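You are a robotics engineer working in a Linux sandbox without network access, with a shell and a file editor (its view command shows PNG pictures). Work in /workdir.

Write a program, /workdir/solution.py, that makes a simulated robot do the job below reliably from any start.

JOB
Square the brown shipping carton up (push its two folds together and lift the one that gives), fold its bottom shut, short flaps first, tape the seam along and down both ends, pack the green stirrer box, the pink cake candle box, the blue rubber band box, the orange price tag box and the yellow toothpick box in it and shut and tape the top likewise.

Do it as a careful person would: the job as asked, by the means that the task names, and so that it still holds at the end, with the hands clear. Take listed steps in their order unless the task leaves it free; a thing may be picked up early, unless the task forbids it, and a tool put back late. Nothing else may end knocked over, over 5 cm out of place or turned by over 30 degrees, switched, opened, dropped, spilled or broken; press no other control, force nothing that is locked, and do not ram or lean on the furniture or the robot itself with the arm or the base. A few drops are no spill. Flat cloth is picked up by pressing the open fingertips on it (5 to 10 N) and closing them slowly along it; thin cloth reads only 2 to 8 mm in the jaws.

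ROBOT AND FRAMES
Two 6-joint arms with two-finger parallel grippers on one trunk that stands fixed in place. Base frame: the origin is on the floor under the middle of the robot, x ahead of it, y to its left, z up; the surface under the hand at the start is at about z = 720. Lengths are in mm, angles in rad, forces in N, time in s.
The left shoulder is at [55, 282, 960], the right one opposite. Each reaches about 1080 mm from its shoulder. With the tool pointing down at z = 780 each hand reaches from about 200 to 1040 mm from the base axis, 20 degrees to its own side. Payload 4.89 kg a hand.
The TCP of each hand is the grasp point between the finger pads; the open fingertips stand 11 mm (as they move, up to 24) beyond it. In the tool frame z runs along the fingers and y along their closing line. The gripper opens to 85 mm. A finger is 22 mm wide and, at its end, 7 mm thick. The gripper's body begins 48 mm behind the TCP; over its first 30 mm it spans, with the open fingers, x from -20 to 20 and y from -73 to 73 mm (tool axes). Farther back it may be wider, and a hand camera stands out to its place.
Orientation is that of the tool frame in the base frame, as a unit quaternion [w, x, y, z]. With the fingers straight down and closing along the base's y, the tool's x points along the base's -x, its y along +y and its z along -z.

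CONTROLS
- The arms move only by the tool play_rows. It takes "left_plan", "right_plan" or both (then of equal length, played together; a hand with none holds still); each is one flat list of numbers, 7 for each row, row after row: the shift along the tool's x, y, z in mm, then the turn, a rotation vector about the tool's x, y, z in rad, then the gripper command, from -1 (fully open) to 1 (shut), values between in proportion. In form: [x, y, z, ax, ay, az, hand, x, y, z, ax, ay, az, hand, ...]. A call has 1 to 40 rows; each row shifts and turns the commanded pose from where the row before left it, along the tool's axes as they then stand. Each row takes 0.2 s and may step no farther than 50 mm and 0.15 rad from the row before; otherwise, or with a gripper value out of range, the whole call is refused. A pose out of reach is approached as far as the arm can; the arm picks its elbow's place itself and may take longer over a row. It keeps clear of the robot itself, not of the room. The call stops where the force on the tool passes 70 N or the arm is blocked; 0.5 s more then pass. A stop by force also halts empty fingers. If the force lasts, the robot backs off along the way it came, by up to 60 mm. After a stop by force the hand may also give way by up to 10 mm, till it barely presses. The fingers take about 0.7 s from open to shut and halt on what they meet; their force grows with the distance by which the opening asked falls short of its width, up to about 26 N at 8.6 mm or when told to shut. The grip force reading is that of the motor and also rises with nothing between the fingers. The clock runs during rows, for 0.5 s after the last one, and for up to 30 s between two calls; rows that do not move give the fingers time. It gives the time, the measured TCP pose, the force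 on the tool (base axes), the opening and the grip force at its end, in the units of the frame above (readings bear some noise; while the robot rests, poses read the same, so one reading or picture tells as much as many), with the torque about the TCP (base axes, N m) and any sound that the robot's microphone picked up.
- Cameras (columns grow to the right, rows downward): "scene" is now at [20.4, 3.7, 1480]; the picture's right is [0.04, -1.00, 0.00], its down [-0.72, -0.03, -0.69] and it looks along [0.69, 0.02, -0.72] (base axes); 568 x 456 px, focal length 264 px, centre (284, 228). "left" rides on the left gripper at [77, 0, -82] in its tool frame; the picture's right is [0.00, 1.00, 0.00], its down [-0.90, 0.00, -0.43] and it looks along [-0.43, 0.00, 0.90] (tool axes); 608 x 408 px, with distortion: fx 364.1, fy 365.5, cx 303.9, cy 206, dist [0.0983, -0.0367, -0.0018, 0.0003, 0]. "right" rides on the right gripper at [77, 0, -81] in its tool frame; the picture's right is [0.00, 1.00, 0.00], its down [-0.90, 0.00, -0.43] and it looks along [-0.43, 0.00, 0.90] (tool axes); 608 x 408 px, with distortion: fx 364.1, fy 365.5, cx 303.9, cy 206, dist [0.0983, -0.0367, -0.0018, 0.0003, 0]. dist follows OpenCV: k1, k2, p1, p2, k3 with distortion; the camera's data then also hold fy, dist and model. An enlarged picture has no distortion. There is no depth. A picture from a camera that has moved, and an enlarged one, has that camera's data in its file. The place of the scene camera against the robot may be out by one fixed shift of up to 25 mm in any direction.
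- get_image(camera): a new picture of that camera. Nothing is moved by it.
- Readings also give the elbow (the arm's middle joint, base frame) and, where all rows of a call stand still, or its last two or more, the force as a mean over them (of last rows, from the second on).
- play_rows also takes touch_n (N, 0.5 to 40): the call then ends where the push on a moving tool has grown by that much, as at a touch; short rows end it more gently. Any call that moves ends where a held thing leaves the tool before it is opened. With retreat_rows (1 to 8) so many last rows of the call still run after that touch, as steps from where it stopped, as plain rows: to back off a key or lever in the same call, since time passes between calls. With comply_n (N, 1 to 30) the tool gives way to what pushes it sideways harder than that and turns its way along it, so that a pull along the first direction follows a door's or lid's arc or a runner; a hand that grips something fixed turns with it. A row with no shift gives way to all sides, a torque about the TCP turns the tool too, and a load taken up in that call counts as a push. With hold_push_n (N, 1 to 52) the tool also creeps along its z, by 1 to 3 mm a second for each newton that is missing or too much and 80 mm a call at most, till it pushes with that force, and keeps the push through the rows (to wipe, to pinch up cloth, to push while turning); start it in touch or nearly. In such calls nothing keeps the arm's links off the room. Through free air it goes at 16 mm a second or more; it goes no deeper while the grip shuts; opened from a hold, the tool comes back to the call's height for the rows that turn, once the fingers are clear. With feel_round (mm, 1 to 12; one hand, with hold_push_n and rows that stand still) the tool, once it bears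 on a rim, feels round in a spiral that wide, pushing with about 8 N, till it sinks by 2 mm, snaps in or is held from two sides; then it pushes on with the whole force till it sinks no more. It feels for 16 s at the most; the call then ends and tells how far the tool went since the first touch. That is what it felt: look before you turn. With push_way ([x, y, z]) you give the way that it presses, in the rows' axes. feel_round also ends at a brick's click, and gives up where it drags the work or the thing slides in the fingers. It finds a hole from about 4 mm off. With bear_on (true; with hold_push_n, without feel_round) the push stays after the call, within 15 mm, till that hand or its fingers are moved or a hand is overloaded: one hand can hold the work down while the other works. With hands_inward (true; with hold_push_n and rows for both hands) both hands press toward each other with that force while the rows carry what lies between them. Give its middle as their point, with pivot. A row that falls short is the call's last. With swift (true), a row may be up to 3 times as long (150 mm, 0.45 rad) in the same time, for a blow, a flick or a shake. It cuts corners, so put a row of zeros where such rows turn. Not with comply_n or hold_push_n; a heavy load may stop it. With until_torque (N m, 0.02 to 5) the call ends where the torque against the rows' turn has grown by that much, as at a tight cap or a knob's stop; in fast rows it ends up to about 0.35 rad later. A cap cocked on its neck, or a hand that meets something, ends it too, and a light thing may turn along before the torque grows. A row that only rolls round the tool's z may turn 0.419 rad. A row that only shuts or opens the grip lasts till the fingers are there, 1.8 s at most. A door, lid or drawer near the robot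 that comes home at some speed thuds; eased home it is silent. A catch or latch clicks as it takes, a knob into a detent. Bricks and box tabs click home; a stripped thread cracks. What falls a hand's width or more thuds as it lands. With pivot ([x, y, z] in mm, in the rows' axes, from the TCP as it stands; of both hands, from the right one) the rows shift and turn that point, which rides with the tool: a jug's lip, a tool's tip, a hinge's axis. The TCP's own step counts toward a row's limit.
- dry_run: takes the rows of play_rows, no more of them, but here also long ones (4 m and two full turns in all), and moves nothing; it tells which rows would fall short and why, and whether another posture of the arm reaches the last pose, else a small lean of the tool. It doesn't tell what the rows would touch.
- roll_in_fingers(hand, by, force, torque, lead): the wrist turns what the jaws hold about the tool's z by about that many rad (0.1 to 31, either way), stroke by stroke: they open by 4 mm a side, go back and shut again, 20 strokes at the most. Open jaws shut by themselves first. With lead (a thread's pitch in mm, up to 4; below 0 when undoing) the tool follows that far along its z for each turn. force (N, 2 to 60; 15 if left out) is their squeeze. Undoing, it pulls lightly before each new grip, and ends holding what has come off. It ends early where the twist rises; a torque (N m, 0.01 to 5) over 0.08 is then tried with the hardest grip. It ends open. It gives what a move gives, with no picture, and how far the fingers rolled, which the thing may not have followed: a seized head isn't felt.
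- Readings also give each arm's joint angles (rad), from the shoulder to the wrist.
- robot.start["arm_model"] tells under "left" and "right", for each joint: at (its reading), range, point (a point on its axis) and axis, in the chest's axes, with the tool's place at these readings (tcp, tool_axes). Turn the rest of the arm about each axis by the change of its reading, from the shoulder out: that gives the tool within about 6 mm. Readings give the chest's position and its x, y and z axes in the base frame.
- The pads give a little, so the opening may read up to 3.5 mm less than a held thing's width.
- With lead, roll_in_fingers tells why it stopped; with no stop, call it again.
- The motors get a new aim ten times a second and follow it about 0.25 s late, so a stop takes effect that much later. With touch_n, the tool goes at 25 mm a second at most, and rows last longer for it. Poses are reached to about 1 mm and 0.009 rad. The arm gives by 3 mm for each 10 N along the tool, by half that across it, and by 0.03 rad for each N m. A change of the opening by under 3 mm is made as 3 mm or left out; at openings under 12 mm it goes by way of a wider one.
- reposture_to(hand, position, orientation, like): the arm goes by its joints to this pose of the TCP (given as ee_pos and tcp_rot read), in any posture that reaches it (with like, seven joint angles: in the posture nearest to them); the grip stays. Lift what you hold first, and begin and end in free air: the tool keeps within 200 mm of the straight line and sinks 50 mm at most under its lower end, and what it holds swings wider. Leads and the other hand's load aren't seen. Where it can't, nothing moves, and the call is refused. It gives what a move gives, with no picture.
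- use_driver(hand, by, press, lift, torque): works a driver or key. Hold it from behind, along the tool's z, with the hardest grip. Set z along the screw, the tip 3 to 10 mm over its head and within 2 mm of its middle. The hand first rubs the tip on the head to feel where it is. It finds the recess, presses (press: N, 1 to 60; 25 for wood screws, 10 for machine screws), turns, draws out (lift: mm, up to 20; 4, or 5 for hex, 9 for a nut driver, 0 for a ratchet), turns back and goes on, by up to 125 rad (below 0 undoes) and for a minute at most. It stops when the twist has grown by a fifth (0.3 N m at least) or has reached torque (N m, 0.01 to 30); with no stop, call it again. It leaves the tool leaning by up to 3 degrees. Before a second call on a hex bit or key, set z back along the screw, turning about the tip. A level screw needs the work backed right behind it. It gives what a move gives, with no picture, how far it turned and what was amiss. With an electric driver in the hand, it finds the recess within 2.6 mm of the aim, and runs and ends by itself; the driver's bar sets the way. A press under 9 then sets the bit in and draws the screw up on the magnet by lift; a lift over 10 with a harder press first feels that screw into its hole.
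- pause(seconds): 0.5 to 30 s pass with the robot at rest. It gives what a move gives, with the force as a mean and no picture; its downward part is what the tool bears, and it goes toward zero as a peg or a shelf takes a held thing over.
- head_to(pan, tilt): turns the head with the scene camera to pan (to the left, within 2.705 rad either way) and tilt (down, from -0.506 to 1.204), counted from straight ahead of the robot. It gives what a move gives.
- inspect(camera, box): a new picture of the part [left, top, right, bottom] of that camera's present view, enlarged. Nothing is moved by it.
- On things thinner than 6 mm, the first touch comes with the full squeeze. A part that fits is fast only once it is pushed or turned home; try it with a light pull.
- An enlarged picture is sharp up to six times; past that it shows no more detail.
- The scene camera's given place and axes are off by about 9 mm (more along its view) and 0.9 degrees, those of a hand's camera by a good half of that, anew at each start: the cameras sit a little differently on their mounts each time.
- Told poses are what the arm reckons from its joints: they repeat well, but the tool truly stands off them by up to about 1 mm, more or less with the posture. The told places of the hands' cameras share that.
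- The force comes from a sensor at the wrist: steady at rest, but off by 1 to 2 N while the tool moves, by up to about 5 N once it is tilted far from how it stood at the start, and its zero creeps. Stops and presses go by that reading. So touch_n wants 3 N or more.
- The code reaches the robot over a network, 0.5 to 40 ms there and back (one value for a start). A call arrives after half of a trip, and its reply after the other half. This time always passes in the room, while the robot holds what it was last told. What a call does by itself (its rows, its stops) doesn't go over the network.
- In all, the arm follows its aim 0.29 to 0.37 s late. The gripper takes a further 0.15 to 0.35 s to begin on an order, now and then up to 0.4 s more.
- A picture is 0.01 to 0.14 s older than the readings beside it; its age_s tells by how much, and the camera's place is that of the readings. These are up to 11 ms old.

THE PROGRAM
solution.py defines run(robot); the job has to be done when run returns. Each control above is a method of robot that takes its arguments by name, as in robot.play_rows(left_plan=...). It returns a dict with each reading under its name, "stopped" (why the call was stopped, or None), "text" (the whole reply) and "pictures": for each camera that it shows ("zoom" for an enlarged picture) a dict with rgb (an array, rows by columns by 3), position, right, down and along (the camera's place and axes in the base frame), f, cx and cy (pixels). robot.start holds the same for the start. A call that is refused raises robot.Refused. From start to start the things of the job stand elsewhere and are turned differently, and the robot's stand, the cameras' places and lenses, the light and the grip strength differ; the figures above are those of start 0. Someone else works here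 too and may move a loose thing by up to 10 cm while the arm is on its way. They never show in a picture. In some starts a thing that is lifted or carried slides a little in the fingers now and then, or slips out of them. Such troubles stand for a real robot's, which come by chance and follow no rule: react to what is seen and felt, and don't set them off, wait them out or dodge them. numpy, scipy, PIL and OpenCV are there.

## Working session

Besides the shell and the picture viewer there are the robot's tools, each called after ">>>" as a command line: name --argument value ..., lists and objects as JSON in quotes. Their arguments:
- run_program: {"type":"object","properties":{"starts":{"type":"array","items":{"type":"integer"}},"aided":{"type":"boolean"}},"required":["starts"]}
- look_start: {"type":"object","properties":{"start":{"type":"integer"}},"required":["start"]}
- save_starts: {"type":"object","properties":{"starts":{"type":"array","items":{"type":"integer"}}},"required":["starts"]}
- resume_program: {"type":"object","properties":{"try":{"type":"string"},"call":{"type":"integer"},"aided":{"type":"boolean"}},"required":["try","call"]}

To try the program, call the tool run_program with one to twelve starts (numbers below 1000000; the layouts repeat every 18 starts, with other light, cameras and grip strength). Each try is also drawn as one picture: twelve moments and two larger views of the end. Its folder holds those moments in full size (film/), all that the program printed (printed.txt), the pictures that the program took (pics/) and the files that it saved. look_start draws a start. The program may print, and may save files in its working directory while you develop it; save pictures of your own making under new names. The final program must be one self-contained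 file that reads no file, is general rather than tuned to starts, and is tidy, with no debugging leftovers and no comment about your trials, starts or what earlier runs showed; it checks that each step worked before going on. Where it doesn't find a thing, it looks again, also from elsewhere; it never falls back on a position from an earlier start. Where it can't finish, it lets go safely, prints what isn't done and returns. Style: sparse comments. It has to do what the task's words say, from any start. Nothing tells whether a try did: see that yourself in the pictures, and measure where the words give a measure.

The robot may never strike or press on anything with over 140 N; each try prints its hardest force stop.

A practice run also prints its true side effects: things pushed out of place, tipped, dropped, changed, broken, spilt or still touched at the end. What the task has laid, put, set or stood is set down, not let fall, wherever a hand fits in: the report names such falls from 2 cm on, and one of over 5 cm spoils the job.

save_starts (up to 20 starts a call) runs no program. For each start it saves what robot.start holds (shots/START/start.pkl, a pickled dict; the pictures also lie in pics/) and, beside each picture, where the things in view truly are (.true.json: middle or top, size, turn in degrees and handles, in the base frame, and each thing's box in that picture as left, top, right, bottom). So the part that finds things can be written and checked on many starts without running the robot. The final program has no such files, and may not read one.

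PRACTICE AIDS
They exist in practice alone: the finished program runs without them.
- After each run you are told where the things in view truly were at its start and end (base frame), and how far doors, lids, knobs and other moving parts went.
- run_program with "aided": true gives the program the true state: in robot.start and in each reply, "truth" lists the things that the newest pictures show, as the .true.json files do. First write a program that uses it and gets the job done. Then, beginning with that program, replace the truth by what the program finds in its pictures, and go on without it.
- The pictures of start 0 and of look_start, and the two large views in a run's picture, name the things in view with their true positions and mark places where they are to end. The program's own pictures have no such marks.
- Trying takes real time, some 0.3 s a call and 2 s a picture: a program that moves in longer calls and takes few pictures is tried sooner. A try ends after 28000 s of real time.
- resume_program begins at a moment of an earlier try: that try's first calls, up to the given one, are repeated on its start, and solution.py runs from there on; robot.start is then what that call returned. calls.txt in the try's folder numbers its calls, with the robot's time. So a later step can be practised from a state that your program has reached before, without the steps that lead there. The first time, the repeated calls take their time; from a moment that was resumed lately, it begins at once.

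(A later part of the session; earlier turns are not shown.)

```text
truly, at the end (base frame, mm): brown shipping carton middle [690.0, 14.0, 772.0], turned -2.0 degrees; brown shipping carton front top flap middle [689.0, -22.0, 823.0], turned to 90.3 degrees (shut 90.0, open 0.0); long goods board middle [742.0, 217.0, 730.0], turned -94.0 degrees; red tape gun middle [765.0, -492.0, 749.0], turned -6.0 degrees; brown shipping carton left top flap middle [619.0, -54.0, 819.0], turned to 90.0 degrees (shut 90.0, open 0.0); brown shipping carton right top flap middle [762.0, -63.0, 819.0], turned to 90.0 degrees (shut 90.0, open 0.0); rubber ball middle [867.0, 208.0, 754.0], turned -94.0 degrees; brown shipping carton back top flap middle [692.0, -94.0, 823.0], turned to 90.2 degrees (shut 90.0, open 0.0); brown shipping carton left wall middle [584.0, -54.0, 772.0], turned to 87.3 degrees (shut 90.0, open 0.0); brown shipping carton right wall middle [797.0, -63.0, 772.0], turned to 87.3 degrees (shut 90.0, open 0.0); short goods board middle [670.0, -311.0, 726.0], turned -84.0 degrees; brown shipping carton left bottom flap middle [619.0, -54.0, 725.0], turned to 89.7 degrees (shut 90.0, open 0.0); brown shipping carton back wall middle [691.0, -130.0, 772.0], turned to 92.7 degrees (shut 90.0, open 0.0)
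truly, parts that move: brown shipping carton left bottom flap turns from 90 (shut) to 0 (open) degrees: 0 at the start, 0 to 92.7 on the way, 89.7 at the end; brown shipping carton left wall turns from 90 (shut) to 0 (open) degrees: 2 at the start, 2 to 135 on the way, 87.3 at the end; brown shipping carton back bottom flap turns from 90 (shut) to 0 (open) degrees: 0 at the start, 0 to 90.4 on the way, 90 at the end; brown shipping carton left top flap turns from 90 (shut) to 0 (open) degrees: 0 at the start, 0 to 90 on the way, 90 at the end; brown shipping carton front bottom flap turns from 90 (shut) to 0 (open) degrees: 0 at the start, 0 to 90.3 on the way, 90 at the end; brown shipping carton back wall turns from 90 (shut) to 0 (open) degrees: 178 at the start, 45 to 178 on the way, 92.7 at the end; brown shipping carton right bottom flap turns from 90 (shut) to 0 (open) degrees: -0 at the start, -0 to 91.5 on the way, 89.7 at the end; brown shipping carton right wall turns from 90 (shut) to 0 (open) degrees: 2 at the start, 2 to 135 on the way, 87.3 at the end
The carton is packed, shut and taped.

start 7229: the program ran to its end; ended at 657 s after 399 calls; force stops 0; side effects: none; picture: runs/067_start7229/film.png
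truly, at the start (base frame, mm): brown shipping carton middle [780.0, 2.0, 722.0], turned -90.0 degrees; green stirrer box middle [672.0, 233.0, 747.0], turned -99.0 degrees; brown shipping carton inside top [735.0, 2.0, 793.0], turned -90.0 degrees; pink cake candle box middle [756.0, 223.0, 745.0], turned -93.0 degrees; blue rubber band box middle [810.0, -313.0, 749.0], turned -100.0 degrees; orange price tag box middle [861.0, 296.0, 744.0], turned -93.0 degrees; yellow toothpick box middle [721.0, -302.0, 747.0], turned -94.0 degrees; long goods board middle [796.0, 218.0, 730.0], turned -97.0 degrees; brown shipping carton left bottom flap middle [698.0, 37.0, 728.0], turned to 0.0 degrees (shut 90.0, open 0.0); brown shipping carton front bottom flap middle [694.0, 2.0, 722.0], turned to 0.0 degrees (shut 90.0, open 0.0); brown shipping carton left wall middle [780.0, 37.0, 728.0], turned to 2.0 degrees (shut 90.0, open 0.0)
truly, at the end (base frame, mm): brown shipping carton middle [707.0, 18.0, 772.0], turned -3.0 degrees; green stirrer box middle [754.0, -56.0, 742.0], turned -93.0 degrees; brown shipping carton front top flap middle [705.0, -18.0, 823.0], turned to 90.3 degrees (shut 90.0, open 0.0); red tape gun middle [813.0, -493.0, 749.0], turned -4.0 degrees; long goods board middle [796.0, 218.0, 730.0], turned -97.0 degrees; brown shipping carton left top flap middle [635.0, -49.0, 819.0], turned to 90.0 degrees (shut 90.0, open 0.0); brown shipping carton right top flap middle [777.0, -59.0, 819.0], turned to 90.0 degrees (shut 90.0, open 0.0); brown shipping carton back top flap middle [708.0, -90.0, 823.0], turned to 90.2 degrees (shut 90.0, open 0.0); brown shipping carton front bottom flap middle [705.0, -18.0, 722.0], turned to 90.0 degrees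 (shut 90.0, open 0.0); brown shipping carton left wall middle [600.0, -49.0, 772.0], turned to 87.3 degrees (shut 90.0, open 0.0); rubber ball middle [920.0, 204.0, 754.0], turned -97.0 degrees; short goods board middle [769.0, -308.0, 726.0], turned -97.0 degrees; brown shipping carton right wall middle [813.0, -60.0, 772.0], turned to 87.3 degrees (shut 90.0, open 0.0); brown shipping carton left bottom flap middle [635.0, -49.0, 725.0], turned to 89.7 degrees (shut 90.0, open 0.0); brown shipping carton back wall middle [706.0, -126.0, 772.0], turned to 92.7 degrees (shut 90.0, open 0.0)
truly, parts that move: brown shipping carton left bottom flap turns from 90 (shut) to 0 (open) degrees: 0 at the start, 0 to 91.4 on the way, 89.7 at the end; brown shipping carton front bottom flap turns from 90 (shut) to 0 (open) degrees: 0 at the start, 0 to 90.3 on the way, 90 at the end; brown shipping carton left wall turns from 90 (shut) to 0 (open) degrees: 2 at the start, 2 to 134.5 on the way, 87.3 at the end; brown shipping carton back bottom flap turns from 90 (shut) to 0 (open) degrees: 0 at the start, 0 to 90.4 on the way, 90 at the end; brown shipping carton back wall turns from 90 (shut) to 0 (open) degrees: 178 at the start, 45.5 to 178 on the way, 92.7 at the end; brown shipping carton back top flap turns from 90 (shut) to 0 (open) degrees: 0 at the start, -94 to 90.3 on the way, 90.2 at the end; brown shipping carton right bottom flap turns from 90 (shut) to 0 (open) degrees: -0 at the start, -0 to 91.2 on the way, 89.7 at the end; brown shipping carton left top flap turns from 90 (shut) to 0 (open) degrees: 0 at the start, 0 to 90 on the way, 90 at the end
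The carton is packed, shut and taped.

start 7242: the program ran to its end; ended at 530 s after 346 calls; force stops 0; side effects: none; picture: runs/067_start7242/film.png
truly, at the start (base frame, mm): brown shipping carton middle [703.0, -7.0, 722.0], turned -96.0 degrees; green stirrer box middle [615.0, 234.0, 747.0], turned 109.0 degrees; brown shipping carton inside top [659.0, -2.0, 793.0], turned -96.0 degrees; pink cake candle box middle [697.0, 256.0, 745.0], turned -86.0 degrees; blue rubber band box middle [747.0, -319.0, 749.0], turned -90.0 degrees; orange price tag box middle [774.0, 188.0, 746.0], turned 87.0 degrees; yellow toothpick box middle [657.0, -324.0, 747.0], turned -84.0 degrees; short goods board middle [705.0, -321.0, 726.0], turned -87.0 degrees; brown shipping carton back wall middle [687.0, -146.0, 731.0], turned to 178.0 degrees (shut 90.0, open 0.0); brown shipping carton back top flap middle [773.0, -156.0, 731.0], turned to 0.0 degrees (shut 90.0, open 0.0); brown shipping carton back bottom flap middle [601.0, -136.0, 731.0], turned to 0.0 degrees (shut 90.0, open 0.0); long goods board middle [752.0, 211.0, 730.0], turned -86.0 degrees; rubber ball middle [877.0, 219.0, 754.0], turned -86.0 degrees; red tape gun middle [760.0, -473.0, 749.0], turned 10.0 degrees; shipping carton leaflet middle [996.0, -116.0, 853.0], turned -85.0 degrees; brown shipping carton front top flap middle [789.0, -17.0, 722.0], turned to 0.0 degrees (shut 90.0, open 0.0)
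truly, at the end (base frame, mm): brown shipping carton middle [693.0, 8.0, 772.0], turned -3.0 degrees; green stirrer box middle [740.0, -65.0, 742.0], turned 87.0 degrees; blue rubber band box middle [738.0, -66.0, 774.0], turned -93.0 degrees; yellow toothpick box middle [646.0, -63.0, 796.0], turned -93.0 degrees; brown shipping carton front top flap middle [691.0, -19.0, 846.0], turned to 50.3 degrees (shut 90.0, open 0.0); brown shipping carton back top flap middle [693.0, -108.0, 846.0], turned to 50.2 degrees (shut 90.0, open 0.0); brown shipping carton left top flap middle [621.0, -59.0, 820.0], turned to 88.6 degrees (shut 90.0, open 0.0); brown shipping carton left wall middle [586.0, -59.0, 772.0], turned to 87.3 degrees (shut 90.0, open 0.0); brown shipping carton right top flap middle [763.0, -69.0, 820.0], turned to 88.6 degrees (shut 90.0, open 0.0); brown shipping carton back wall middle [692.0, -135.0, 772.0], turned to 92.7 degrees (shut 90.0, open 0.0); brown shipping carton left bottom flap middle [621.0, -59.0, 725.0], turned to 89.7 degrees (shut 90.0, open 0.0); brown shipping carton front bottom flap middle [691.0, -27.0, 722.0], turned to 90.0 degrees (shut 90.0, open 0.0); brown shipping carton right wall middle [799.0, -69.0, 772.0], turned to 87.3 degrees (shut 90.0, open 0.0); red tape gun middle [861.0, -239.0, 806.0], turned -176.0 degrees; short goods board middle [705.0, -323.0, 726.0], turned -88.0 degrees; long goods board middle [752.0, 211.0, 730.0], turned -86.0 degrees
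truly, parts that move: brown shipping carton back wall turns from 90 (shut) to 0 (open) degrees: 178 at the start, 45.8 to 178 on the way, 92.7 at the end; brown shipping carton back top flap turns from 90 (shut) to 0 (open) degrees: 0 at the start, -96.7 to 90.3 on the way, 50.2 at the end; brown shipping carton back bottom flap turns from 90 (shut) to 0 (open) degrees: 0 at the start, 0 to 90.3 on the way, 90 at the end; brown shipping carton front top flap turns from 90 (shut) to 0 (open) degrees: 0 at the start, -96.4 to 90.3 on the way, 50.3 at the end; brown shipping carton right bottom flap turns from 90 (shut) to 0 (open) degrees: -0 at the start, -0 to 90.2 on the way, 89.7 at the end; brown shipping carton left bottom flap turns from 90 (shut) to 0 (open) degrees: 0 at the start, 0 to 91.9 on the way, 89.7 at the end; brown shipping carton left wall turns from 90 (shut) to 0 (open) degrees: 2 at the start, 2 to 134.2 on the way, 87.3 at the end; brown shipping carton front bottom flap turns from 90 (shut) to 0 (open) degrees: 0 at the start, 0 to 90.3 on the way, 90 at the end
Stopped: the tape gun was not found. Not done: tape the top, put the tape gun back.

start 7280: the program ran to its end; ended at 645 s after 412 calls; force stops 0; side effects: none; picture: runs/067_start7280/film.png
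truly, at the start (base frame, mm): brown shipping carton middle [812.0, -48.0, 722.0], turned -99.0 degrees; green stirrer box middle [661.0, 172.0, 747.0], turned -95.0 degrees; brown shipping carton inside top [768.0, -40.0, 793.0], turned -99.0 degrees; pink cake candle box middle [745.0, 168.0, 745.0], turned -89.0 degrees; blue rubber band box middle [816.0, -357.0, 749.0], turned -97.0 degrees; orange price tag box middle [826.0, 216.0, 746.0], turned 113.0 degrees; yellow toothpick box middle [726.0, -352.0, 747.0], turned -91.0 degrees; long goods board middle [785.0, 166.0, 730.0], turned -93.0 degrees; brown shipping carton right bottom flap middle [703.0, -207.0, 724.0], turned to -0.0 degrees (shut 90.0, open 0.0); rubber ball middle [910.0, 160.0, 754.0], turned -93.0 degrees; brown shipping carton back bottom flap middle [704.0, -172.0, 731.0], turned to 0.0 degrees (shut 90.0, open 0.0); short goods board middle [774.0, -355.0, 726.0], turned -94.0 degrees; brown shipping carton left bottom flap middle [736.0, 0.0, 728.0], turned to 0.0 degrees (shut 90.0, open 0.0); brown shipping carton right wall middle [784.0, -221.0, 724.0], turned to 2.0 degrees (shut 90.0, open 0.0); brown shipping carton back wall middle [789.0, -186.0, 731.0], turned to 178.0 degrees (shut 90.0, open 0.0); brown shipping carton front bottom flap middle [726.0, -34.0, 722.0], turned to 0.0 degrees (shut 90.0, open 0.0)
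truly, at the end (base frame, mm): brown shipping carton middle [708.0, -32.0, 772.0], turned -4.0 degrees; brown shipping carton front top flap middle [706.0, -68.0, 823.0], turned to 90.3 degrees (shut 90.0, open 0.0); red tape gun middle [803.0, -533.0, 749.0], turned -7.0 degrees; long goods board middle [785.0, 166.0, 730.0], turned -93.0 degrees; brown shipping carton left top flap middle [635.0, -98.0, 819.0], turned to 90.0 degrees (shut 90.0, open 0.0); brown shipping carton right top flap middle [777.0, -111.0, 819.0], turned to 90.0 degrees (shut 90.0, open 0.0); brown shipping carton back top flap middle [707.0, -140.0, 823.0], turned to 90.2 degrees (shut 90.0, open 0.0); brown shipping carton front bottom flap middle [706.0, -68.0, 722.0], turned to 90.0 degrees (shut 90.0, open 0.0); rubber ball middle [910.0, 160.0, 754.0], turned -93.0 degrees; brown shipping carton left wall middle [600.0, -97.0, 772.0], turned to 87.3 degrees (shut 90.0, open 0.0); short goods board middle [774.0, -355.0, 726.0], turned -94.0 degrees; brown shipping carton right wall middle [813.0, -112.0, 772.0], turned to 87.3 degrees (shut 90.0, open 0.0); brown shipping carton back wall middle [705.0, -176.0, 772.0], turned to 92.7 degrees (shut 90.0, open 0.0)
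truly, parts that move: brown shipping carton right bottom flap turns from 90 (shut) to 0 (open) degrees: -0 at the start, -0 to 91.8 on the way, 89.7 at the end; brown shipping carton back bottom flap turns from 90 (shut) to 0 (open) degrees: 0 at the start, -0.9 to 90.4 on the way, 90 at the end; brown shipping carton left bottom flap turns from 90 (shut) to 0 (open) degrees: 0 at the start, 0 to 91.9 on the way, 89.7 at the end; brown shipping carton right wall turns from 90 (shut) to 0 (open) degrees: 2 at the start, 2 to 134.9 on the way, 87.3 at the end; brown shipping carton back wall turns from 90 (shut) to 0 (open) degrees: 178 at the start, 45.1 to 178 on the way, 92.7 at the end; brown shipping carton front bottom flap turns from 90 (shut) to 0 (open) degrees: 0 at the start, -1.5 to 90.3 on the way, 90 at the end; brown shipping carton right top flap turns from 90 (shut) to 0 (open) degrees: -0 at the start, -0 to 92.1 on the way, 90 at the end; brown shipping carton back top flap turns from 90 (shut) to 0 (open) degrees: 0 at the start, -96.4 to 90.4 on the way, 90.2 at the end
The carton is packed, shut and taped.
```

```bash
cd /workdir; ls runs | tail -15; ls runs/067_start7242; ls runs/067_start7242/pics | tail -30; cat runs/067_start7242/printed.txt
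```

```text
065_start6296
065_start6316
066_start6034
067_start7021
067_start7042
067_start7065
067_start7086
067_start7105
067_start7127
067_start7161
067_start7182
067_start7203
067_start7229
067_start7242
067_start7280
calls.txt
film
film.png
pics
printed.txt
solution.py
333_zoom.json
333_zoom.png
355_left.json
355_left.png
356_right.json
356_right.png
360_right.json
360_right.png
362_zoom.json
362_zoom.png
364_right.json
364_right.png
367_right.json
367_right.png
369_zoom.json
369_zoom.png
371_right.json
371_right.png
374_right.json
374_right.png
376_zoom.json
376_zoom.png
378_right.json
378_right.png
381_right.json
381_right.png
383_zoom.json
383_zoom.png
385_right.json
385_right.png
Stopped: the tape gun was not found. Not done: tape the top, put the tape gun back.
```

```bash
cd /workdir; cat dev/job.py
```

```text
# ---------------------------------------------------------------- the job

FOOT = 90.  # where the lower middle crease of the flat carton ends, from its middle
BITE = 17.  # how far the fingertips reach down the goods
HAND_OUTLINE = np.array([(x, s * y, z) for s in (1, -1) for x, y, z in (
    (11, 38, 21), (-11, 38, 21), (14, 60, -27), (-14, 60, -27), (20, 68, -80), (-20, 68, -80),
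    (-53, 25, -83), (-53, 25, -120), (100, 20, -85), (100, 20, -116))], float)
CARRY = TABLE + SHUT_END + OPEN_END + 45


def on_flap(angle, radius, lean=0.):
    """(inward, up) from the hinge of a fingertip that pushes a flap's outer face; 0 degrees is upright."""
    if angle >= -lean:
        return V(radius * sin(angle) - SKIN * cos(angle), radius * cos(angle) + SKIN * sin(angle))
    return on_flap(angle, FLAP, -angle) + (FLAP - radius) * V(sin(lean), -cos(lean))


def arc(start, end, step=8.):
    return np.linspace(start, end, int(np.ceil(abs(end - start) / step)) + 1)[1:]


def in_reach(hand, pose):
    wrist = pose[0] - 242 * pose[1][:, 2]
    return np.linalg.norm(wrist - V(60, 420 * SIDE[hand], 960)) < 897


class Job:
    def __init__(self, robot):
        self.arms = Arms(robot)
        self.eyes = Eyes(robot, self.arms)
        self.boards = self.edge = self.lane = self.spot = self.box = self.gun = None
        self.put_back = self.gun_place = self.gun_way = self.holding = None

    def both(self, *pairs, **options):
        return self.arms.move(*map(list, zip(*pairs)), **options)

    def clear(self):
        """Hands high, out of the scene camera's way."""
        self.arms.move(left=(V(660, 300, TABLE + 450), DOWN, OPEN), right=(V(660, -260, TABLE + 450), DOWN, OPEN))

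    def park(self, *hands):
        """Fingers down beside the carton: the way between postures that lie half a turn apart."""
        self.arms.move(**{h: (V(self.edge + 90, self.lane + SIDE[h] * 240, TABLE + 260), DOWN) for h in hands or HANDS})

    def come_in(self):
        """A hand that stands far out to the side comes in low, so that its arm passes under the shelf on the wall."""
        for hand in HANDS:
            x, y, _ = self.arms.aim[hand][0]
            if abs(y) > 460:
                way = V(max(x + 40, 400), SIDE[hand] * 380, TABLE + 230), V(660, SIDE[hand] * 280, TABLE + 250)
                self.arms.go(hand, [(p, DOWN) for p in way], step=30)

    def survey(self):
        a, e = self.arms, self.eyes
        self.come_in()
        for distance, by_hand in ((380, False), (340, True), (420, False)):
            if by_hand:
                self.clear()
                a.move(right=looking_at(V(800, -60, TABLE), DOWN, 600))
                rough = e.boards(*e.hands('right'))
            self.clear()
            whole = e.table()
            if not by_hand:
                rough = e.boards(whole)
            log('rough', rough)
            sightings = [(h, e.scene(board_model(h)(rough[h]), 50)) for h in HANDS]
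            for turn, back, inward in ((50, 20, -10), (0, 0, 60), (-90, 20, 40)):
                a.move(**{h: looking_at(V(rough[h][0] - back, rough[h][1] - SIDE[h] * inward, BOARD_TOP),
                                        Rz(SIDE[h] * turn) @ DOWN, distance) for h in HANDS})
                sightings += zip(HANDS, e.hands(*HANDS))
            self.boards = e.calibrate(sightings, rough)
            self.edge = self.boards and e.front_edge(whole, self.boards['left'](-160, 0)[0])
            if self.edge:
                break
            e.forget()
        else:
            raise Trouble('the goods boards and the table edge were not found')
        self.gun = e.gun(whole)
        self.lane = max(-118., (self.boards['left'](0, -75)[1] + self.boards['right'](0, 55)[1]) / 2)
        self.spot = np.clip(700., self.edge + 100, self.edge + 140), self.lane
        log('survey', self.edge, self.lane, self.gun and (self.gun.o, self.gun.yaw))

    def at_spot(self, height):
        return Frame((*self.spot, TABLE + height), 0)

    def see_carton(self, model, guess, more, hands=()):
        """Finds the carton again; returns its frame and its further figures."""
        a, e = self.arms, self.eyes
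        x = e.carton(model, guess, more, hands)
        if x is None and hands:
            a.move(right=looking_at(guess(-30, 0, SHUT_END), flat_side('right', 30), 380))
            x = e.carton(model, guess, more, hands)
        elif x is None:
            free = {h: a.aim[h] for h in HANDS if not a.holds(h)}
            self.park(*free)
            a.move(**{h: looking_at(guess.o, flat_side(h, 15), 440) + (OPEN,) for h in free})
            x = e.carton(model, guess, more, tuple(free))
            self.park(*free)
            a.move(**free)
        if x is None:
            raise Trouble('the carton is not to be seen as it should be')
        return Frame((x[0], x[1], guess.o[2]), x[2]), x[3:]

    def see_standing(self, guess, *flaps, hands=()):
        box, more = self.see_carton(standing_model(guess.o[2] - TABLE), guess, (0, *flaps), hands)
        if abs(more[0]) > 12:
            raise Trouble('the carton is out of square')
        box.flaps = more[1:]
        return box

    # ---- squaring up

    def see_flat(self):
        a, e = self.arms, self.eyes
        flat = e.flat(self.edge)
        if not flat:
            self.clear()
            flat = e.flat(self.edge)
        if not flat:
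            a.move(right=looking_at(V(self.edge + 160, self.lane, TABLE), DOWN, 460))
            flat = e.flat(self.edge, 'right')
        if not flat:
            raise Trouble('the flat carton was not found')
        return flat

    def finger_play(self, flat):
        """The room left over when a finger stands between the left fold and the long board."""
        return min(-self.boards['left'].local(flat(x, 175))[1] for x in (-33, 25)) - BOARDS['left'][1] / 2 - 22

    def lay_out(self):
        """Slides the flat carton to where there is room for a hand at each fold."""
        a, board = self.arms, self.boards['right']
        goal = Frame((board(-90, 55)[0] + 12, max(board(-90, 55)[1], board(50, 55)[1]) + 179, TABLE), 0)
        grip = lambda f, z: tip_at(f(0, 0, z), f.R @ DOWN, OPEN)
        flat = self.see_flat()
        for tries in range(7):
            miss = goal.o - flat.o
            close = np.all(abs(V(*miss[:2], flat.yaw)) < V(5, 3, 1.5) * (1 + 0.25 * max(0, tries - 2)))
            if close and self.finger_play(flat) > min(4, self.finger_play(goal) - 1.5):
                return flat
            a.move(right=[grip(flat, 120), grip(flat, 26)] if a.aim['right'][0][2] > TABLE + 150 else grip(flat, 26))
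            before, flat = flat, self.see_flat()
            if not flat.near(before, 10, 4) or not a.move(right=grip(flat, 2), step=5, touch=4):
                a.move(right=grip(before, 160))
                continue
            z = a.aim['right'][0][2] - reach(OPEN) - TABLE - 5
            way, yaw = [flat], np.clip(-0.2 * flat.yaw, -2, 2)
            if np.linalg.norm(miss) < 20:  # it turns only while it slides, hence a detour
                way.append(Frame(goal.o + V(18, 10, 0), yaw))
            way.append(Frame(goal.o + np.clip(0.08 * (goal.o - way[-1].o), -8, 8), yaw))
            a.move(right=[grip(f, z) for f in way], step=14, turn=0.04)
            a.move(right=grip(way[-1], 70))
            flat = self.see_flat()
        raise Trouble('the flat carton could not be slid into place')

    def square_up(self):
        for _ in range(3):
            flat = self.lay_out()
            opened = self.push_open(flat)
            if not opened:
                self.arms.move(**{h: self.arms.by(h, 120 * UP) for h in HANDS})
            self.park()
            if opened:
                guess = Frame(flat(0, FOOT - 55, END_WALL), flat.yaw)
                self.box, (skew,) = self.see_carton(lying_model(OPEN_END), guess, (0,))
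                if abs(skew) > 20:
                    raise Trouble('the carton sprang back')
                return
        raise Trouble('the folds of the carton could not be caught')

    def push_open(self, flat):
        """Pushes the folds together, lifts the left one, and bends the creases past square so that they stay."""
        a = self.arms

        def fold(hand, y, z, lean):
            x, gap = (-4, 44.) if hand == 'left' else (-32, SHUT)
            return tip_at(flat(x, y, z), flat.R @ flat_side(hand, lean), gap, -11)

        beside = 175 + min(4, self.finger_play(flat) / 2 - 1)
        a.move(left=[fold('left', beside, 90, 2), fold('left', beside, 18, 2)],
               right=[fold('right', -183, 90, -1), fold('right', -183, 18, -1)])
        again = self.eyes.flat(self.edge)
        if again and not again.near(flat, 7, 3):
            return False
        for _ in range(5):
            a.move(left=fold('left', beside, -4, 2), step=4, touch=3)
            floor = a.pose('left')[0][2] - fold('left', beside, 0.5, 2)[0][2]
            log('floor', floor, beside, self.finger_play(flat))
            if floor < 4:
                break
            beside += 1.5 if floor < 9.5 else -1.5  # it stands on the carton, or higher on the board
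            a.move(left=fold('left', beside, 18, 2))
        else:
            return False
        a.move(left=fold('left', beside, floor + 3.5, 2), right=fold('right', -183, floor + 1.2, -1), step=8)

        def opened(angle):
            """The hands at the two folds, with the left wall pair standing at this angle."""
            foot = V(np.interp(angle, [0, 20, 80], [-35, -35, FOOT]), 3.5)
            high, low = foot + 210 * V(cos(angle), sin(angle)), foot - V(140, 0)
            span = np.linalg.norm(high - low)
            press = max(5., span - 328) / 2
            high = high + (low - high) / span * press
            lean = np.interp(angle, [0, 30, 100], [-1, -1, 42])
            lift = 1.2 + 22 * max(0., sin(lean))
            slack = 3.5 * sin(angle) - min(press, np.interp(angle, [40, 90], [12, 1])) + lift * max(0., -cos(angle))
            return fold('left', high[0], floor + high[1], 2), fold('right', low[0] - slack, floor + lift, lean)

        a.move(*opened(0), step=3)
        log('push', a.force('left'), a.force('right'))
        if (a.force('left') - a.force('right')) @ flat.R[:, 1] < 20:
            return False
        for angles in (arc(0, 12, 2), arc(12, 40, 4), arc(40, 100, 5)):
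            self.both(*map(opened, angles), step=20)
            log('opened', angles[-1], a.force('left'), a.force('right'), note(self))

        def on_top(angle, above):
            point = flat(-4, FOOT + 210 * cos(angle) - 45, floor + 3.5 + 210 * sin(angle) + above)
            return tip_at(point, flat.R @ flat_side('right', 32), 44., 11)

        a.move(right=[fold('right', -112, 60, 30), fold('right', -120, 240, 22), on_top(100, 40), on_top(100, 14)])
        log('alone', a.force('left'), note(self))
        free = a.force('right')
        if not a.move(right=on_top(100, -8), step=3, touch=3):
            return False
        top = (a.aim['right'][0] - on_top(100, 0)[0])[2] - 3
        a.move(right=on_top(100, top), step=3)
        log('top', top, a.force('left'), a.force('right'), note(self))
        a.move(left=[a.by('left', V(0, 15, 5)), a.by('left', V(0, 70, 40))], step=20)
        log('right alone', a.force('right'), note(self))
        for angle in arc(100, 134, 4):
            # With less weight on it, the carton would roll over instead of bending.
            top -= np.clip(0.3 * (5 - (a.force('right') - free)[2]), -0.3, 0.7)
            a.move(right=on_top(angle, top))
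            log('over', angle, top, a.force('right') - free, note(self) if angle > 124 else '')
        a.rest(8)
        a.move(right=[on_top(t, top) for t in arc(134, 86, 4)])
        log('back', a.force('right'), note(self))
        a.move(right=[on_top(84, 10), on_top(84, 50)], step=10)
        log('rest', note(self))
        return True

    # ---- turning over

    def tumble(self, start, goal, below, ahead, roll=-45, nearer=0.):
        """Takes the carton between both hands and turns it by a quarter, its near end going up."""
        def palms(frame, roll, half, turned=0.):
            poses, (along, _, high) = [], Ry(turned) @ V(-nearer, 0, 0)
            for s in (1, -1):
                out, up = V(0, s, 0), Ry(roll) @ UP
                z, x = -cos(30) * out - sin(30) * up, -sin(30) * out + cos(30) * up
                poses.append(tip_at(frame(along, s * half, high), frame.R @ np.array([x, np.cross(z, x), z]).T, 50., 11))
            return poses

        raised = lambda f, z: Frame(f.o + z * UP, f.yaw)
        hold = HALF_Y + SKIN - 4
        self.both(palms(raised(start, 110), roll / 2, 120), palms(start, roll, 100))
        self.both(palms(start, roll, hold), step=6)
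        log('squeeze', self.arms.force('left'), self.arms.force('right'))
        way = []
        for t in np.r_[0, arc(0, 90, 7.5)]:
            o = start.o + (goal.o - start.o) * t / 90
            o[2] = TABLE + below * cos(t) + ahead * sin(t) + 8
            way.append(palms(Frame(o, start.yaw + (goal.yaw - start.yaw) * t / 90), t + roll, hold, t))
        self.both(*way, step=30)
        log('turned', self.arms.force('left'), self.arms.force('right'))
        self.both(palms(raised(goal, -0.5), 90 + roll, hold, 90), step=3)
        self.both(palms(goal, 90 + roll, 85, 90), step=6)
        self.both(palms(raised(goal, 100), 10, 120))
        log('tumbled', note(self))

    def stand_bottom_up(self):
        self.tumble(self.box, self.at_spot(OPEN_END), END_WALL, OPEN_END)
        self.park()
        self.box = self.see_standing(self.at_spot(OPEN_END), 0, 0)

    def turn_over(self):
        self.park()
        self.tumble(self.see_standing(self.box), self.at_spot(END_WALL), OPEN_END, END_WALL)
        lying, _ = self.see_carton(lying_model(SHUT_END), self.at_spot(END_WALL), (0,))
        self.tumble(lying, self.at_spot(SHUT_END), END_WALL, SHUT_END, -60, 15)
        self.park()
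        self.box = self.see_standing(self.at_spot(SHUT_END), 0, 0)

    # ---- flaps

    def rest_beside(self, *hands):
        self.arms.move(**{h: (self.box(-20, SIDE[h] * 250, OPEN_END + 80), flat_side(h)) for h in hands or HANDS})

    def spread(self):
        """Bends the long flaps outward, which makes room for the hands' cameras."""
        box = self.box

        def inside(angle, radius=50., clear=0.):
            out, up = on_flap(angle, radius) - V(clear, 0)
            return [tip_at(box(0, SIDE[h] * (HALF_Y + out), LONG_HINGE + up), box.R @ flat_side(h, 22), SHUT, 11)
                    for h in HANDS]

        self.both(inside(0, 130, 0), inside(0, 90, 16), inside(0, 50, 16))
        self.both(*map(inside, arc(0, 100)), step=15)
        log('spread', note(self))
        self.both(*map(inside, arc(100, 40, 10)), inside(15, 130))
        self.rest_beside()

    def gather(self):
        """Brings the spread long flaps upright again."""
        a, box = self.arms, self.box

        def outside(angle, clear=0.):
< truncated lines 312-513 >
... seat = self.gun_in_hand()
            log('sag', seat)
            if seat and (abs(seat[0]) < 6.5 or tries == 2):
                return seat
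            if self.has_gun():
                self.put_gun()
        raise Trouble('the roller of the tape gun is not to be seen')

    def draw_strip(self, sag, lever):
        """One strip toward the robot: up the far end, along the seam, down the near end. False if none came off."""
        a, box = self.arms, self.box
        end, top, low = END_WALL + ROLLER_R, SHUT_END + ROLLER_R, SHUT_END - 58
        a.move(left=self.holding, step=4)  # any stop in between has eased this hand too

        def gun(x, z, lean):
            axes = box.R @ Ry(90 - lean) @ Rx(90)
            return box(x, 0, z) + axes @ lever, axes @ Ry(-sag) @ GUN_AXES, SHUT

        def roller():
            p, R = a.pose('right')
            return box.local(p - R @ (Ry(-sag) @ GUN_AXES).T @ lever)

        def roll(stations, into, give, off):
            """Runs the roller through (x, z, lean, force); off is how far the aim lies inside the face."""
            for i, (x, z, lean, force) in enumerate(stations):
                for tries in range(9):
                    a.move(right=gun(*V(x, z) + off * into, lean), step=7)
                    push = -(box.R.T @ (a.force('right') - free))[[0, 2]] @ into
                    log('  roll %.0f %.0f off %.1f push %.1f gap %.1f' % (x, z, off, push, a.gap('right')), roller(), a.force('left'))
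                    off += give * np.clip(force - push, -4, 4) + (2 if push < 1 else 0)
                    if abs(force - push) < 1.5 or i and push > 3:
                        break
                    if tries == 8 or off > 26:
                        raise Trouble('the roller does not bear on the carton')
            return off

        a.move(right=[gun(end + 14, top + 35, 15), gun(end + 14, low + 52, 9), gun(end + 14, low, 5)])
        free = a.force('right')
        roll([(end, z, 5, 5.5) for z in (low, low + 18, low + 36, low + 50)], V(-1, 0), 1.4, 4)
        far = roller()[0] - ROLLER_R + 2.5
        a.move(right=[gun(far + 14, low + 52, 5), gun(far + 14, top + 6, 8), gun(far - 10, top + 6, 8)], step=7)
        free = a.force('right')
        down = roll([(far - x, top, 8, 9) for x in (10, 45, 75, 105, 135)], V(0, -1), 0.42, 2)
        beside = box(40, 165, SHUT_END + 95), box.R @ flat_side('left', 25), OPEN
        a.move(left=[a.by('left', V(-15, 0, 40)), shifted(beside, V(-110, 0, 0)), beside])
        if not self.eyes.taped(*self.eyes.hands('left'), box, range(45, 100, 10), [0]).any():
            a.move(left=[shifted(beside, V(-110, 0, 0)), (box(-110, 40, SHUT_END + 80), box.R @ Ry(-30) @ DOWN, 54.)])
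            self.hold_seam()
            a.move(right=gun(far - 120, top + 45, 5))
            return False
        leaning = (145, 12, 8.5), (165, 24, 8), (185, 36, 7), (205, 48, 6.5)
        down = roll([(far - x, top, lean, force) for x, lean, force in leaning], V(0, -1), 0.45, down)
        self.hold(tip_at(box(35, 40, SHUT_END), box.R @ flat_side('left', 25), 54., 11), 16)
        near = far - 2 * END_WALL
        a.move(right=[gun(near - 10, top - down, 48), gun(near - 20, top - down - 2, 48),
                      gun(near - 20, SHUT_END - 6, 48)], step=5)
        free = a.force('right')
        with suppress(Trouble):  # the strip is looked over next, and drawn again if it falls short
            roll([(near - ROLLER_R, z, 48, 5.5) for z in (SHUT_END - 7, low + 36, low + 18, low)], V(1, 0), 1.1, 4)
        a.move(right=[gun(near - 26, low, 48), gun(near - 38, low + 12, 36), gun(near - 38, SHUT_END - 10, 22),
                      gun(near - 35, top + 45, 5)], step=25)
        a.move(left=[a.by('left', V(0, 10, 30)), a.by('left', V(-40, 170, 100))])
        a.move(right=self.gun_way[-1])
        return True

    def strip_lies(self):
        """Whether tape shows along the seam and down both ends."""
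        a, e = self.arms, self.eyes
        self.box = box = self.see_standing(self.box)
        view = e.scene(standing_model(box.o[2] - TABLE)((*box.o[:2], box.yaw, 0)), 10)
        if not (e.taped(view, box, range(-98, 99, 7), [0]).all() and e.taped(view, box, [-END_WALL], range(-38, -7, 5)).all()):
            return False
        beside, R = a.aim['left'], box.R @ Ry(-25) @ Rz(180) @ DOWN
        a.move(left=(box(END_WALL + 58, 95, SHUT_END + 160) - R @ CAMERA, R, SHUT))
        far_end = e.taped(*e.hands('left'), box, [END_WALL], range(-38, -13, 6)).mean() > 0.5
        a.move(left=beside)
        return far_end

    def tape(self):
        a = self.arms
        for _ in range(3):
            seat = self.ready_gun()
            try:
                if not self.draw_strip(*seat):
                    continue
            except Trouble:
                if self.has_gun():
                    raise
                a.move(right=a.by('right', 80 * UP))
                continue
            if self.strip_lies():
                return self.put_gun()
            a.move(left=(self.box(-110, 40, SHUT_END + 90), self.box.R @ Ry(-30) @ DOWN, 54.))
            self.hold_seam()
        raise Trouble('the tape does not lie along the whole seam')

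    # ---- packing

    def seek(self, name, tops, stage):
        """Looks for one of the goods, more thoroughly at each stage."""
        a, e = self.arms, self.eyes
        levels = BOARD_TOP, TABLE
        if stage == 0:
            return e.goods(name, [e.table()], enough=0.7)
        if stage == 2:
            a.move(left=(self.box(0, 0, OPEN_END + 90), flat_side('left'), OPEN))
            views, levels = e.hands('left'), {TABLE + 4 * SKIN, *tops.values()}
        else:
            out, z = 260 if stage == 1 else 190, CARRY + 50 * stage
            a.move(**{h: (V(min(self.boards[h].o[0], 800), self.lane + SIDE[h] * out, z), flat_side(h), OPEN) for h in HANDS})
            views = e.hands(*HANDS) + [e.table()]
        found = e.goods(name, views, levels, fallen=True)
        self.rest_beside()
        return found

    def clears(self, pose):
        """Whether the hand keeps off the open carton and its spread flaps."""
        x, y, z = self.box.local(pose[0] + HAND_OUTLINE @ pose[1].T).T
        return not np.any((abs(x) < END_WALL + 6) & (abs(y) < HALF_Y + 8 + np.clip(z - 30, 0, 52)) & (z < OPEN_END))

    def grasp(self, hand, thing, size, along=0., play=15.):
        """The poses above and at a box, to take it across its width; they lean as far as reach and room need."""
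        level = thing.R @ Rz(wrap(thing.yaw + 90 - 30 * SIDE[hand]) + 30 * SIDE[hand] - thing.yaw) @ flat_side(hand)
        for about_x, about_y in sorted(product(range(-24, 25, 3), range(-33, 34, 3)), key=np.linalg.norm):
            p, R, _ = tip_at(thing(along, 0, size[2] / 2 - BITE), level @ Rx(about_x) @ Ry(about_y), size[1])
            poses = [(p - back * R[:, 2], R, min(OPEN, size[1] + play + abs(about_x) / 3)) for back in (105, 40, 0)]
            if all(in_reach(hand, pose) and self.clears(pose) for pose in poses):
                return poses

    def nudge(self, hand, thing, size, way):
        """Presses the fingertips on a box and slides it off what crowds it; returns where it should be now."""
        a, shift = self.arms, 28 * way * V(1, 1, 0)
        on_top = tip_at(thing(0, 0, size[2] / 2) - size[1] / 5 * way, a.aim[hand][1], SHUT)
        a.go(hand, [shifted(on_top, 50 * UP), shifted(on_top, 14 * UP)], step=20)
        if a.go(hand, shifted(on_top, -10 * UP), step=3, touch=3):
            a.go(hand, [a.by(hand, -2 * UP), a.by(hand, shift - 2 * UP)], step=6)
        a.go(hand, a.by(hand, 40 * UP))
        return Frame(thing.o + shift, thing.yaw)

    def pick(self, hand, name, thing, size):
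        """Takes the box and lifts it; returns its size and its seat in the hand, or None."""
        a, e = self.arms, self.eyes
        hover = lambda point: a.go(hand, (V(min(point[0], 820), point[1], CARRY), flat_side(hand)))
        seat, way_out, play = None, None, 15
        hover(thing.o)
        for _ in range(7):
            poses = self.grasp(hand, thing, size)
            if not poses:
                break
            a.go(hand, poses[0])
            view, = e.hands(hand)
            before, (thing, size) = thing, e.goods_near(name, thing, size, view) or (None, size)
            poses = thing and self.grasp(hand, thing, size, e.room(thing, size, view), play)
            if not poses:
                break
            if way_out is not None and thing.near(before, 5, 6):
                thing, way_out, play = self.nudge(hand, thing, size, way_out), None, 23
                continue
            way_out = None
            if not thing.near(before, 14, 12):
                continue
            above, close, at = poses
            a.go(hand, close)
            free = a.moment(hand)
            if a.go(hand, at, step=15, touch=5):
                way_out = at[1][:, 1] * np.sign((a.moment(hand) - free) @ at[1][:, 0])
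                log(name, 'touch', a.aim[hand][0] - at[0], a.force(hand), 100 * (a.moment(hand) - free), way_out)
                continue
            a.grip(hand, SHUT)
            log(name, 'gap', a.gap(hand), thing.o, thing.yaw)
            if abs(a.gap(hand) - size[1] + 1.5) < 4:
                x, _, z = thing.R[:, 0] @ at[1]
                seat = np.r_[(thing.o - at[0]) @ at[1] * V(1, 0, 1), np.degrees(np.arctan(-z / x))]
                self.put_back = lambda: self.set_down(hand, above[:2], at, size)
                a.go(hand, above[:2], step=30)
                break
            a.grip(hand, at[2])
        if a.aim[hand][0][2] < TABLE + 100:
            a.go(hand, (a.aim[hand][0] - 80 * a.aim[hand][1][:, 2],))
        hover(a.aim[hand][0])
        if seat is not None and a.gap(hand) > size[1] - 7:
            return size, seat

    def set_down(self, hand, above, at, size):
        a = self.arms
        a.go(hand, [(V(*a.aim[hand][0][:2], CARRY),), (V(*above[0][:2], CARRY),), above])
        a.go(hand, at[:2], step=10, touch=3)
        a.grip(hand, size[1] + 12.)
        a.go(hand, [above, (V(*above[0][:2], CARRY),)])

    def place(self, hand, name, size, seat, end, level):
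        """Sets the held box down across the carton, at one end; returns where it is seen there."""
        a, e = self.arms, self.eyes
        for tries in range(3):
            self.box = box = self.see_standing(self.box, *self.box.flaps)
            over = V(*box(-25, 0)[:2], CARRY), box.R @ flat_side(hand)
            a.go(hand, over)
            if a.gap(hand) < size[1] - 7:
                return None
            seat = e.held(name, size, hand, seat)
            if abs(seat[0]) > 24 or abs(seat[3]) > 30:
                break
            tilt, play = np.clip(seat[3], -6, 6), max(0, 62 - size[0] / 2)
            aside = np.clip(SIDE[hand] * seat[0], -play, play)
            lying = Frame(V(*box(end * min(46, 70 - size[1] / 2), aside)[:2], level + size[2] / 2), box.yaw + 90)
            # The hand leans toward the middle, so that its body clears the end wall.
            for lean in (7, 11, 15)[:2 + end]:
                R = box.R @ Ry(-lean * end) @ flat_side(hand) @ Ry(-tilt)
                p = lying.o + UP * (1.5 + size[1] / 2 * sin(lean) + size[0] / 2 * abs(sin(seat[3] - tilt))) - R @ seat[:3]
                if in_reach(hand, (p, R)):
                    break
            above = p - 105 * R[:, 2], R
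            a.go(hand, above, step=25)
            a.go(hand, (p,), step=15, touch=3.5)
            short = a.aim[hand][0][2] - p[2]
            log(name, 'down', short, seat, lean, a.force(hand))
            if short < 10 + 4 * tries:
                a.grip(hand, size[1] + 6.)
                self.put_back = None
                a.go(hand, [(a.aim[hand][0] - 30 * R[:, 2],), above, over], step=30)
                a.go(hand, shifted(over, 25 * UP) + (OPEN,))
                return e.goods_near(name, lying, size, *e.hands(hand))
            a.go(hand, [above, over], step=25)
            self.rest_beside(hand)
        self.put_back()

    def pack(self):
        """Two stacks, one on each of the bottom's short flaps."""
        self.set_flaps(self.spread, -47)
        tops = {end: TABLE + 4 * SKIN for end in (1, -1)}
        for name, end in zip(GOODS, (1, -1, 1, -1, -1)):
            found, stage = None, 0
            for _ in range(16):
                if not found:
                    found, stage = self.seek(name, tops, stage % 4), stage + 1
                    continue
                thing, size = found
                x, y, _ = self.box.local(thing.o)
                if abs(x) < HALF_X and abs(y) < HALF_Y:
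                    break
                if tops[end] + size[2] > TABLE + SHUT_END + SHORT_HINGE:
                    end = min(tops, key=tops.get)
                hand, found = 'left' if y > 0 else 'right', None
                held = self.pick(hand, name, thing, size)
                if held:
                    found, stage = self.place(hand, name, *held, end, tops[end]), 2
                self.put_back = None
                self.rest_beside(hand)
            else:
                raise Trouble('the %s box could not be packed' % name)
            points = corners([block(thing.o, thing.R, size)])
            for side in tops:
                if (side * self.box.local(points)[:, 0]).max() > 22:
                    stacked = tops[side] + size[2]
                    tops[side] = stacked if abs(points[:, 2].max() - stacked) < 8 else max(tops[side], points[:, 2].max())
            log(name, 'packed', self.box.local(thing.o), tops, note(self, name))
        self.box = self.see_standing(self.box, *self.box.flaps)
        self.set_flaps(self.gather, -10)

    def let_go(self):
        """Lays down what is held and takes the hands away."""
        a = self.arms
        raised = lambda hand: a.go(hand, a.by(hand, UP * np.clip(TABLE + 330 - a.aim[hand][0][2], 40, 180)), step=20)
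        for action in (lambda: raised('right'), lambda: raised('left'), self.put_back):
            try:
                action and action()
            except (Trouble, a.robot.Refused) as trouble:
                print('While letting go:', trouble)


def run(robot):
    job = Job(robot)
    steps = [('find the things', job.survey),
             ('square the carton up', job.square_up),
             ('stand it bottom up', job.stand_bottom_up),
             ('shut the bottom', job.shut),
             ('tape the bottom', job.tape),
             ('turn it over', job.turn_over),
             ('pack the goods', job.pack),
             ('shut the top', job.shut),
             ('tape the top', job.tape),
             ('put the tape gun back', job.settle_gun)]
    for i, (_, step) in enumerate(steps):
        try:
            step()
        except Exception as trouble:
            job.let_go()
            print('Stopped: %s. Not done: %s.' % (trouble, ', '.join(name for name, _ in steps[i:])))
            return
    print('The carton is packed, shut and taped.')
```

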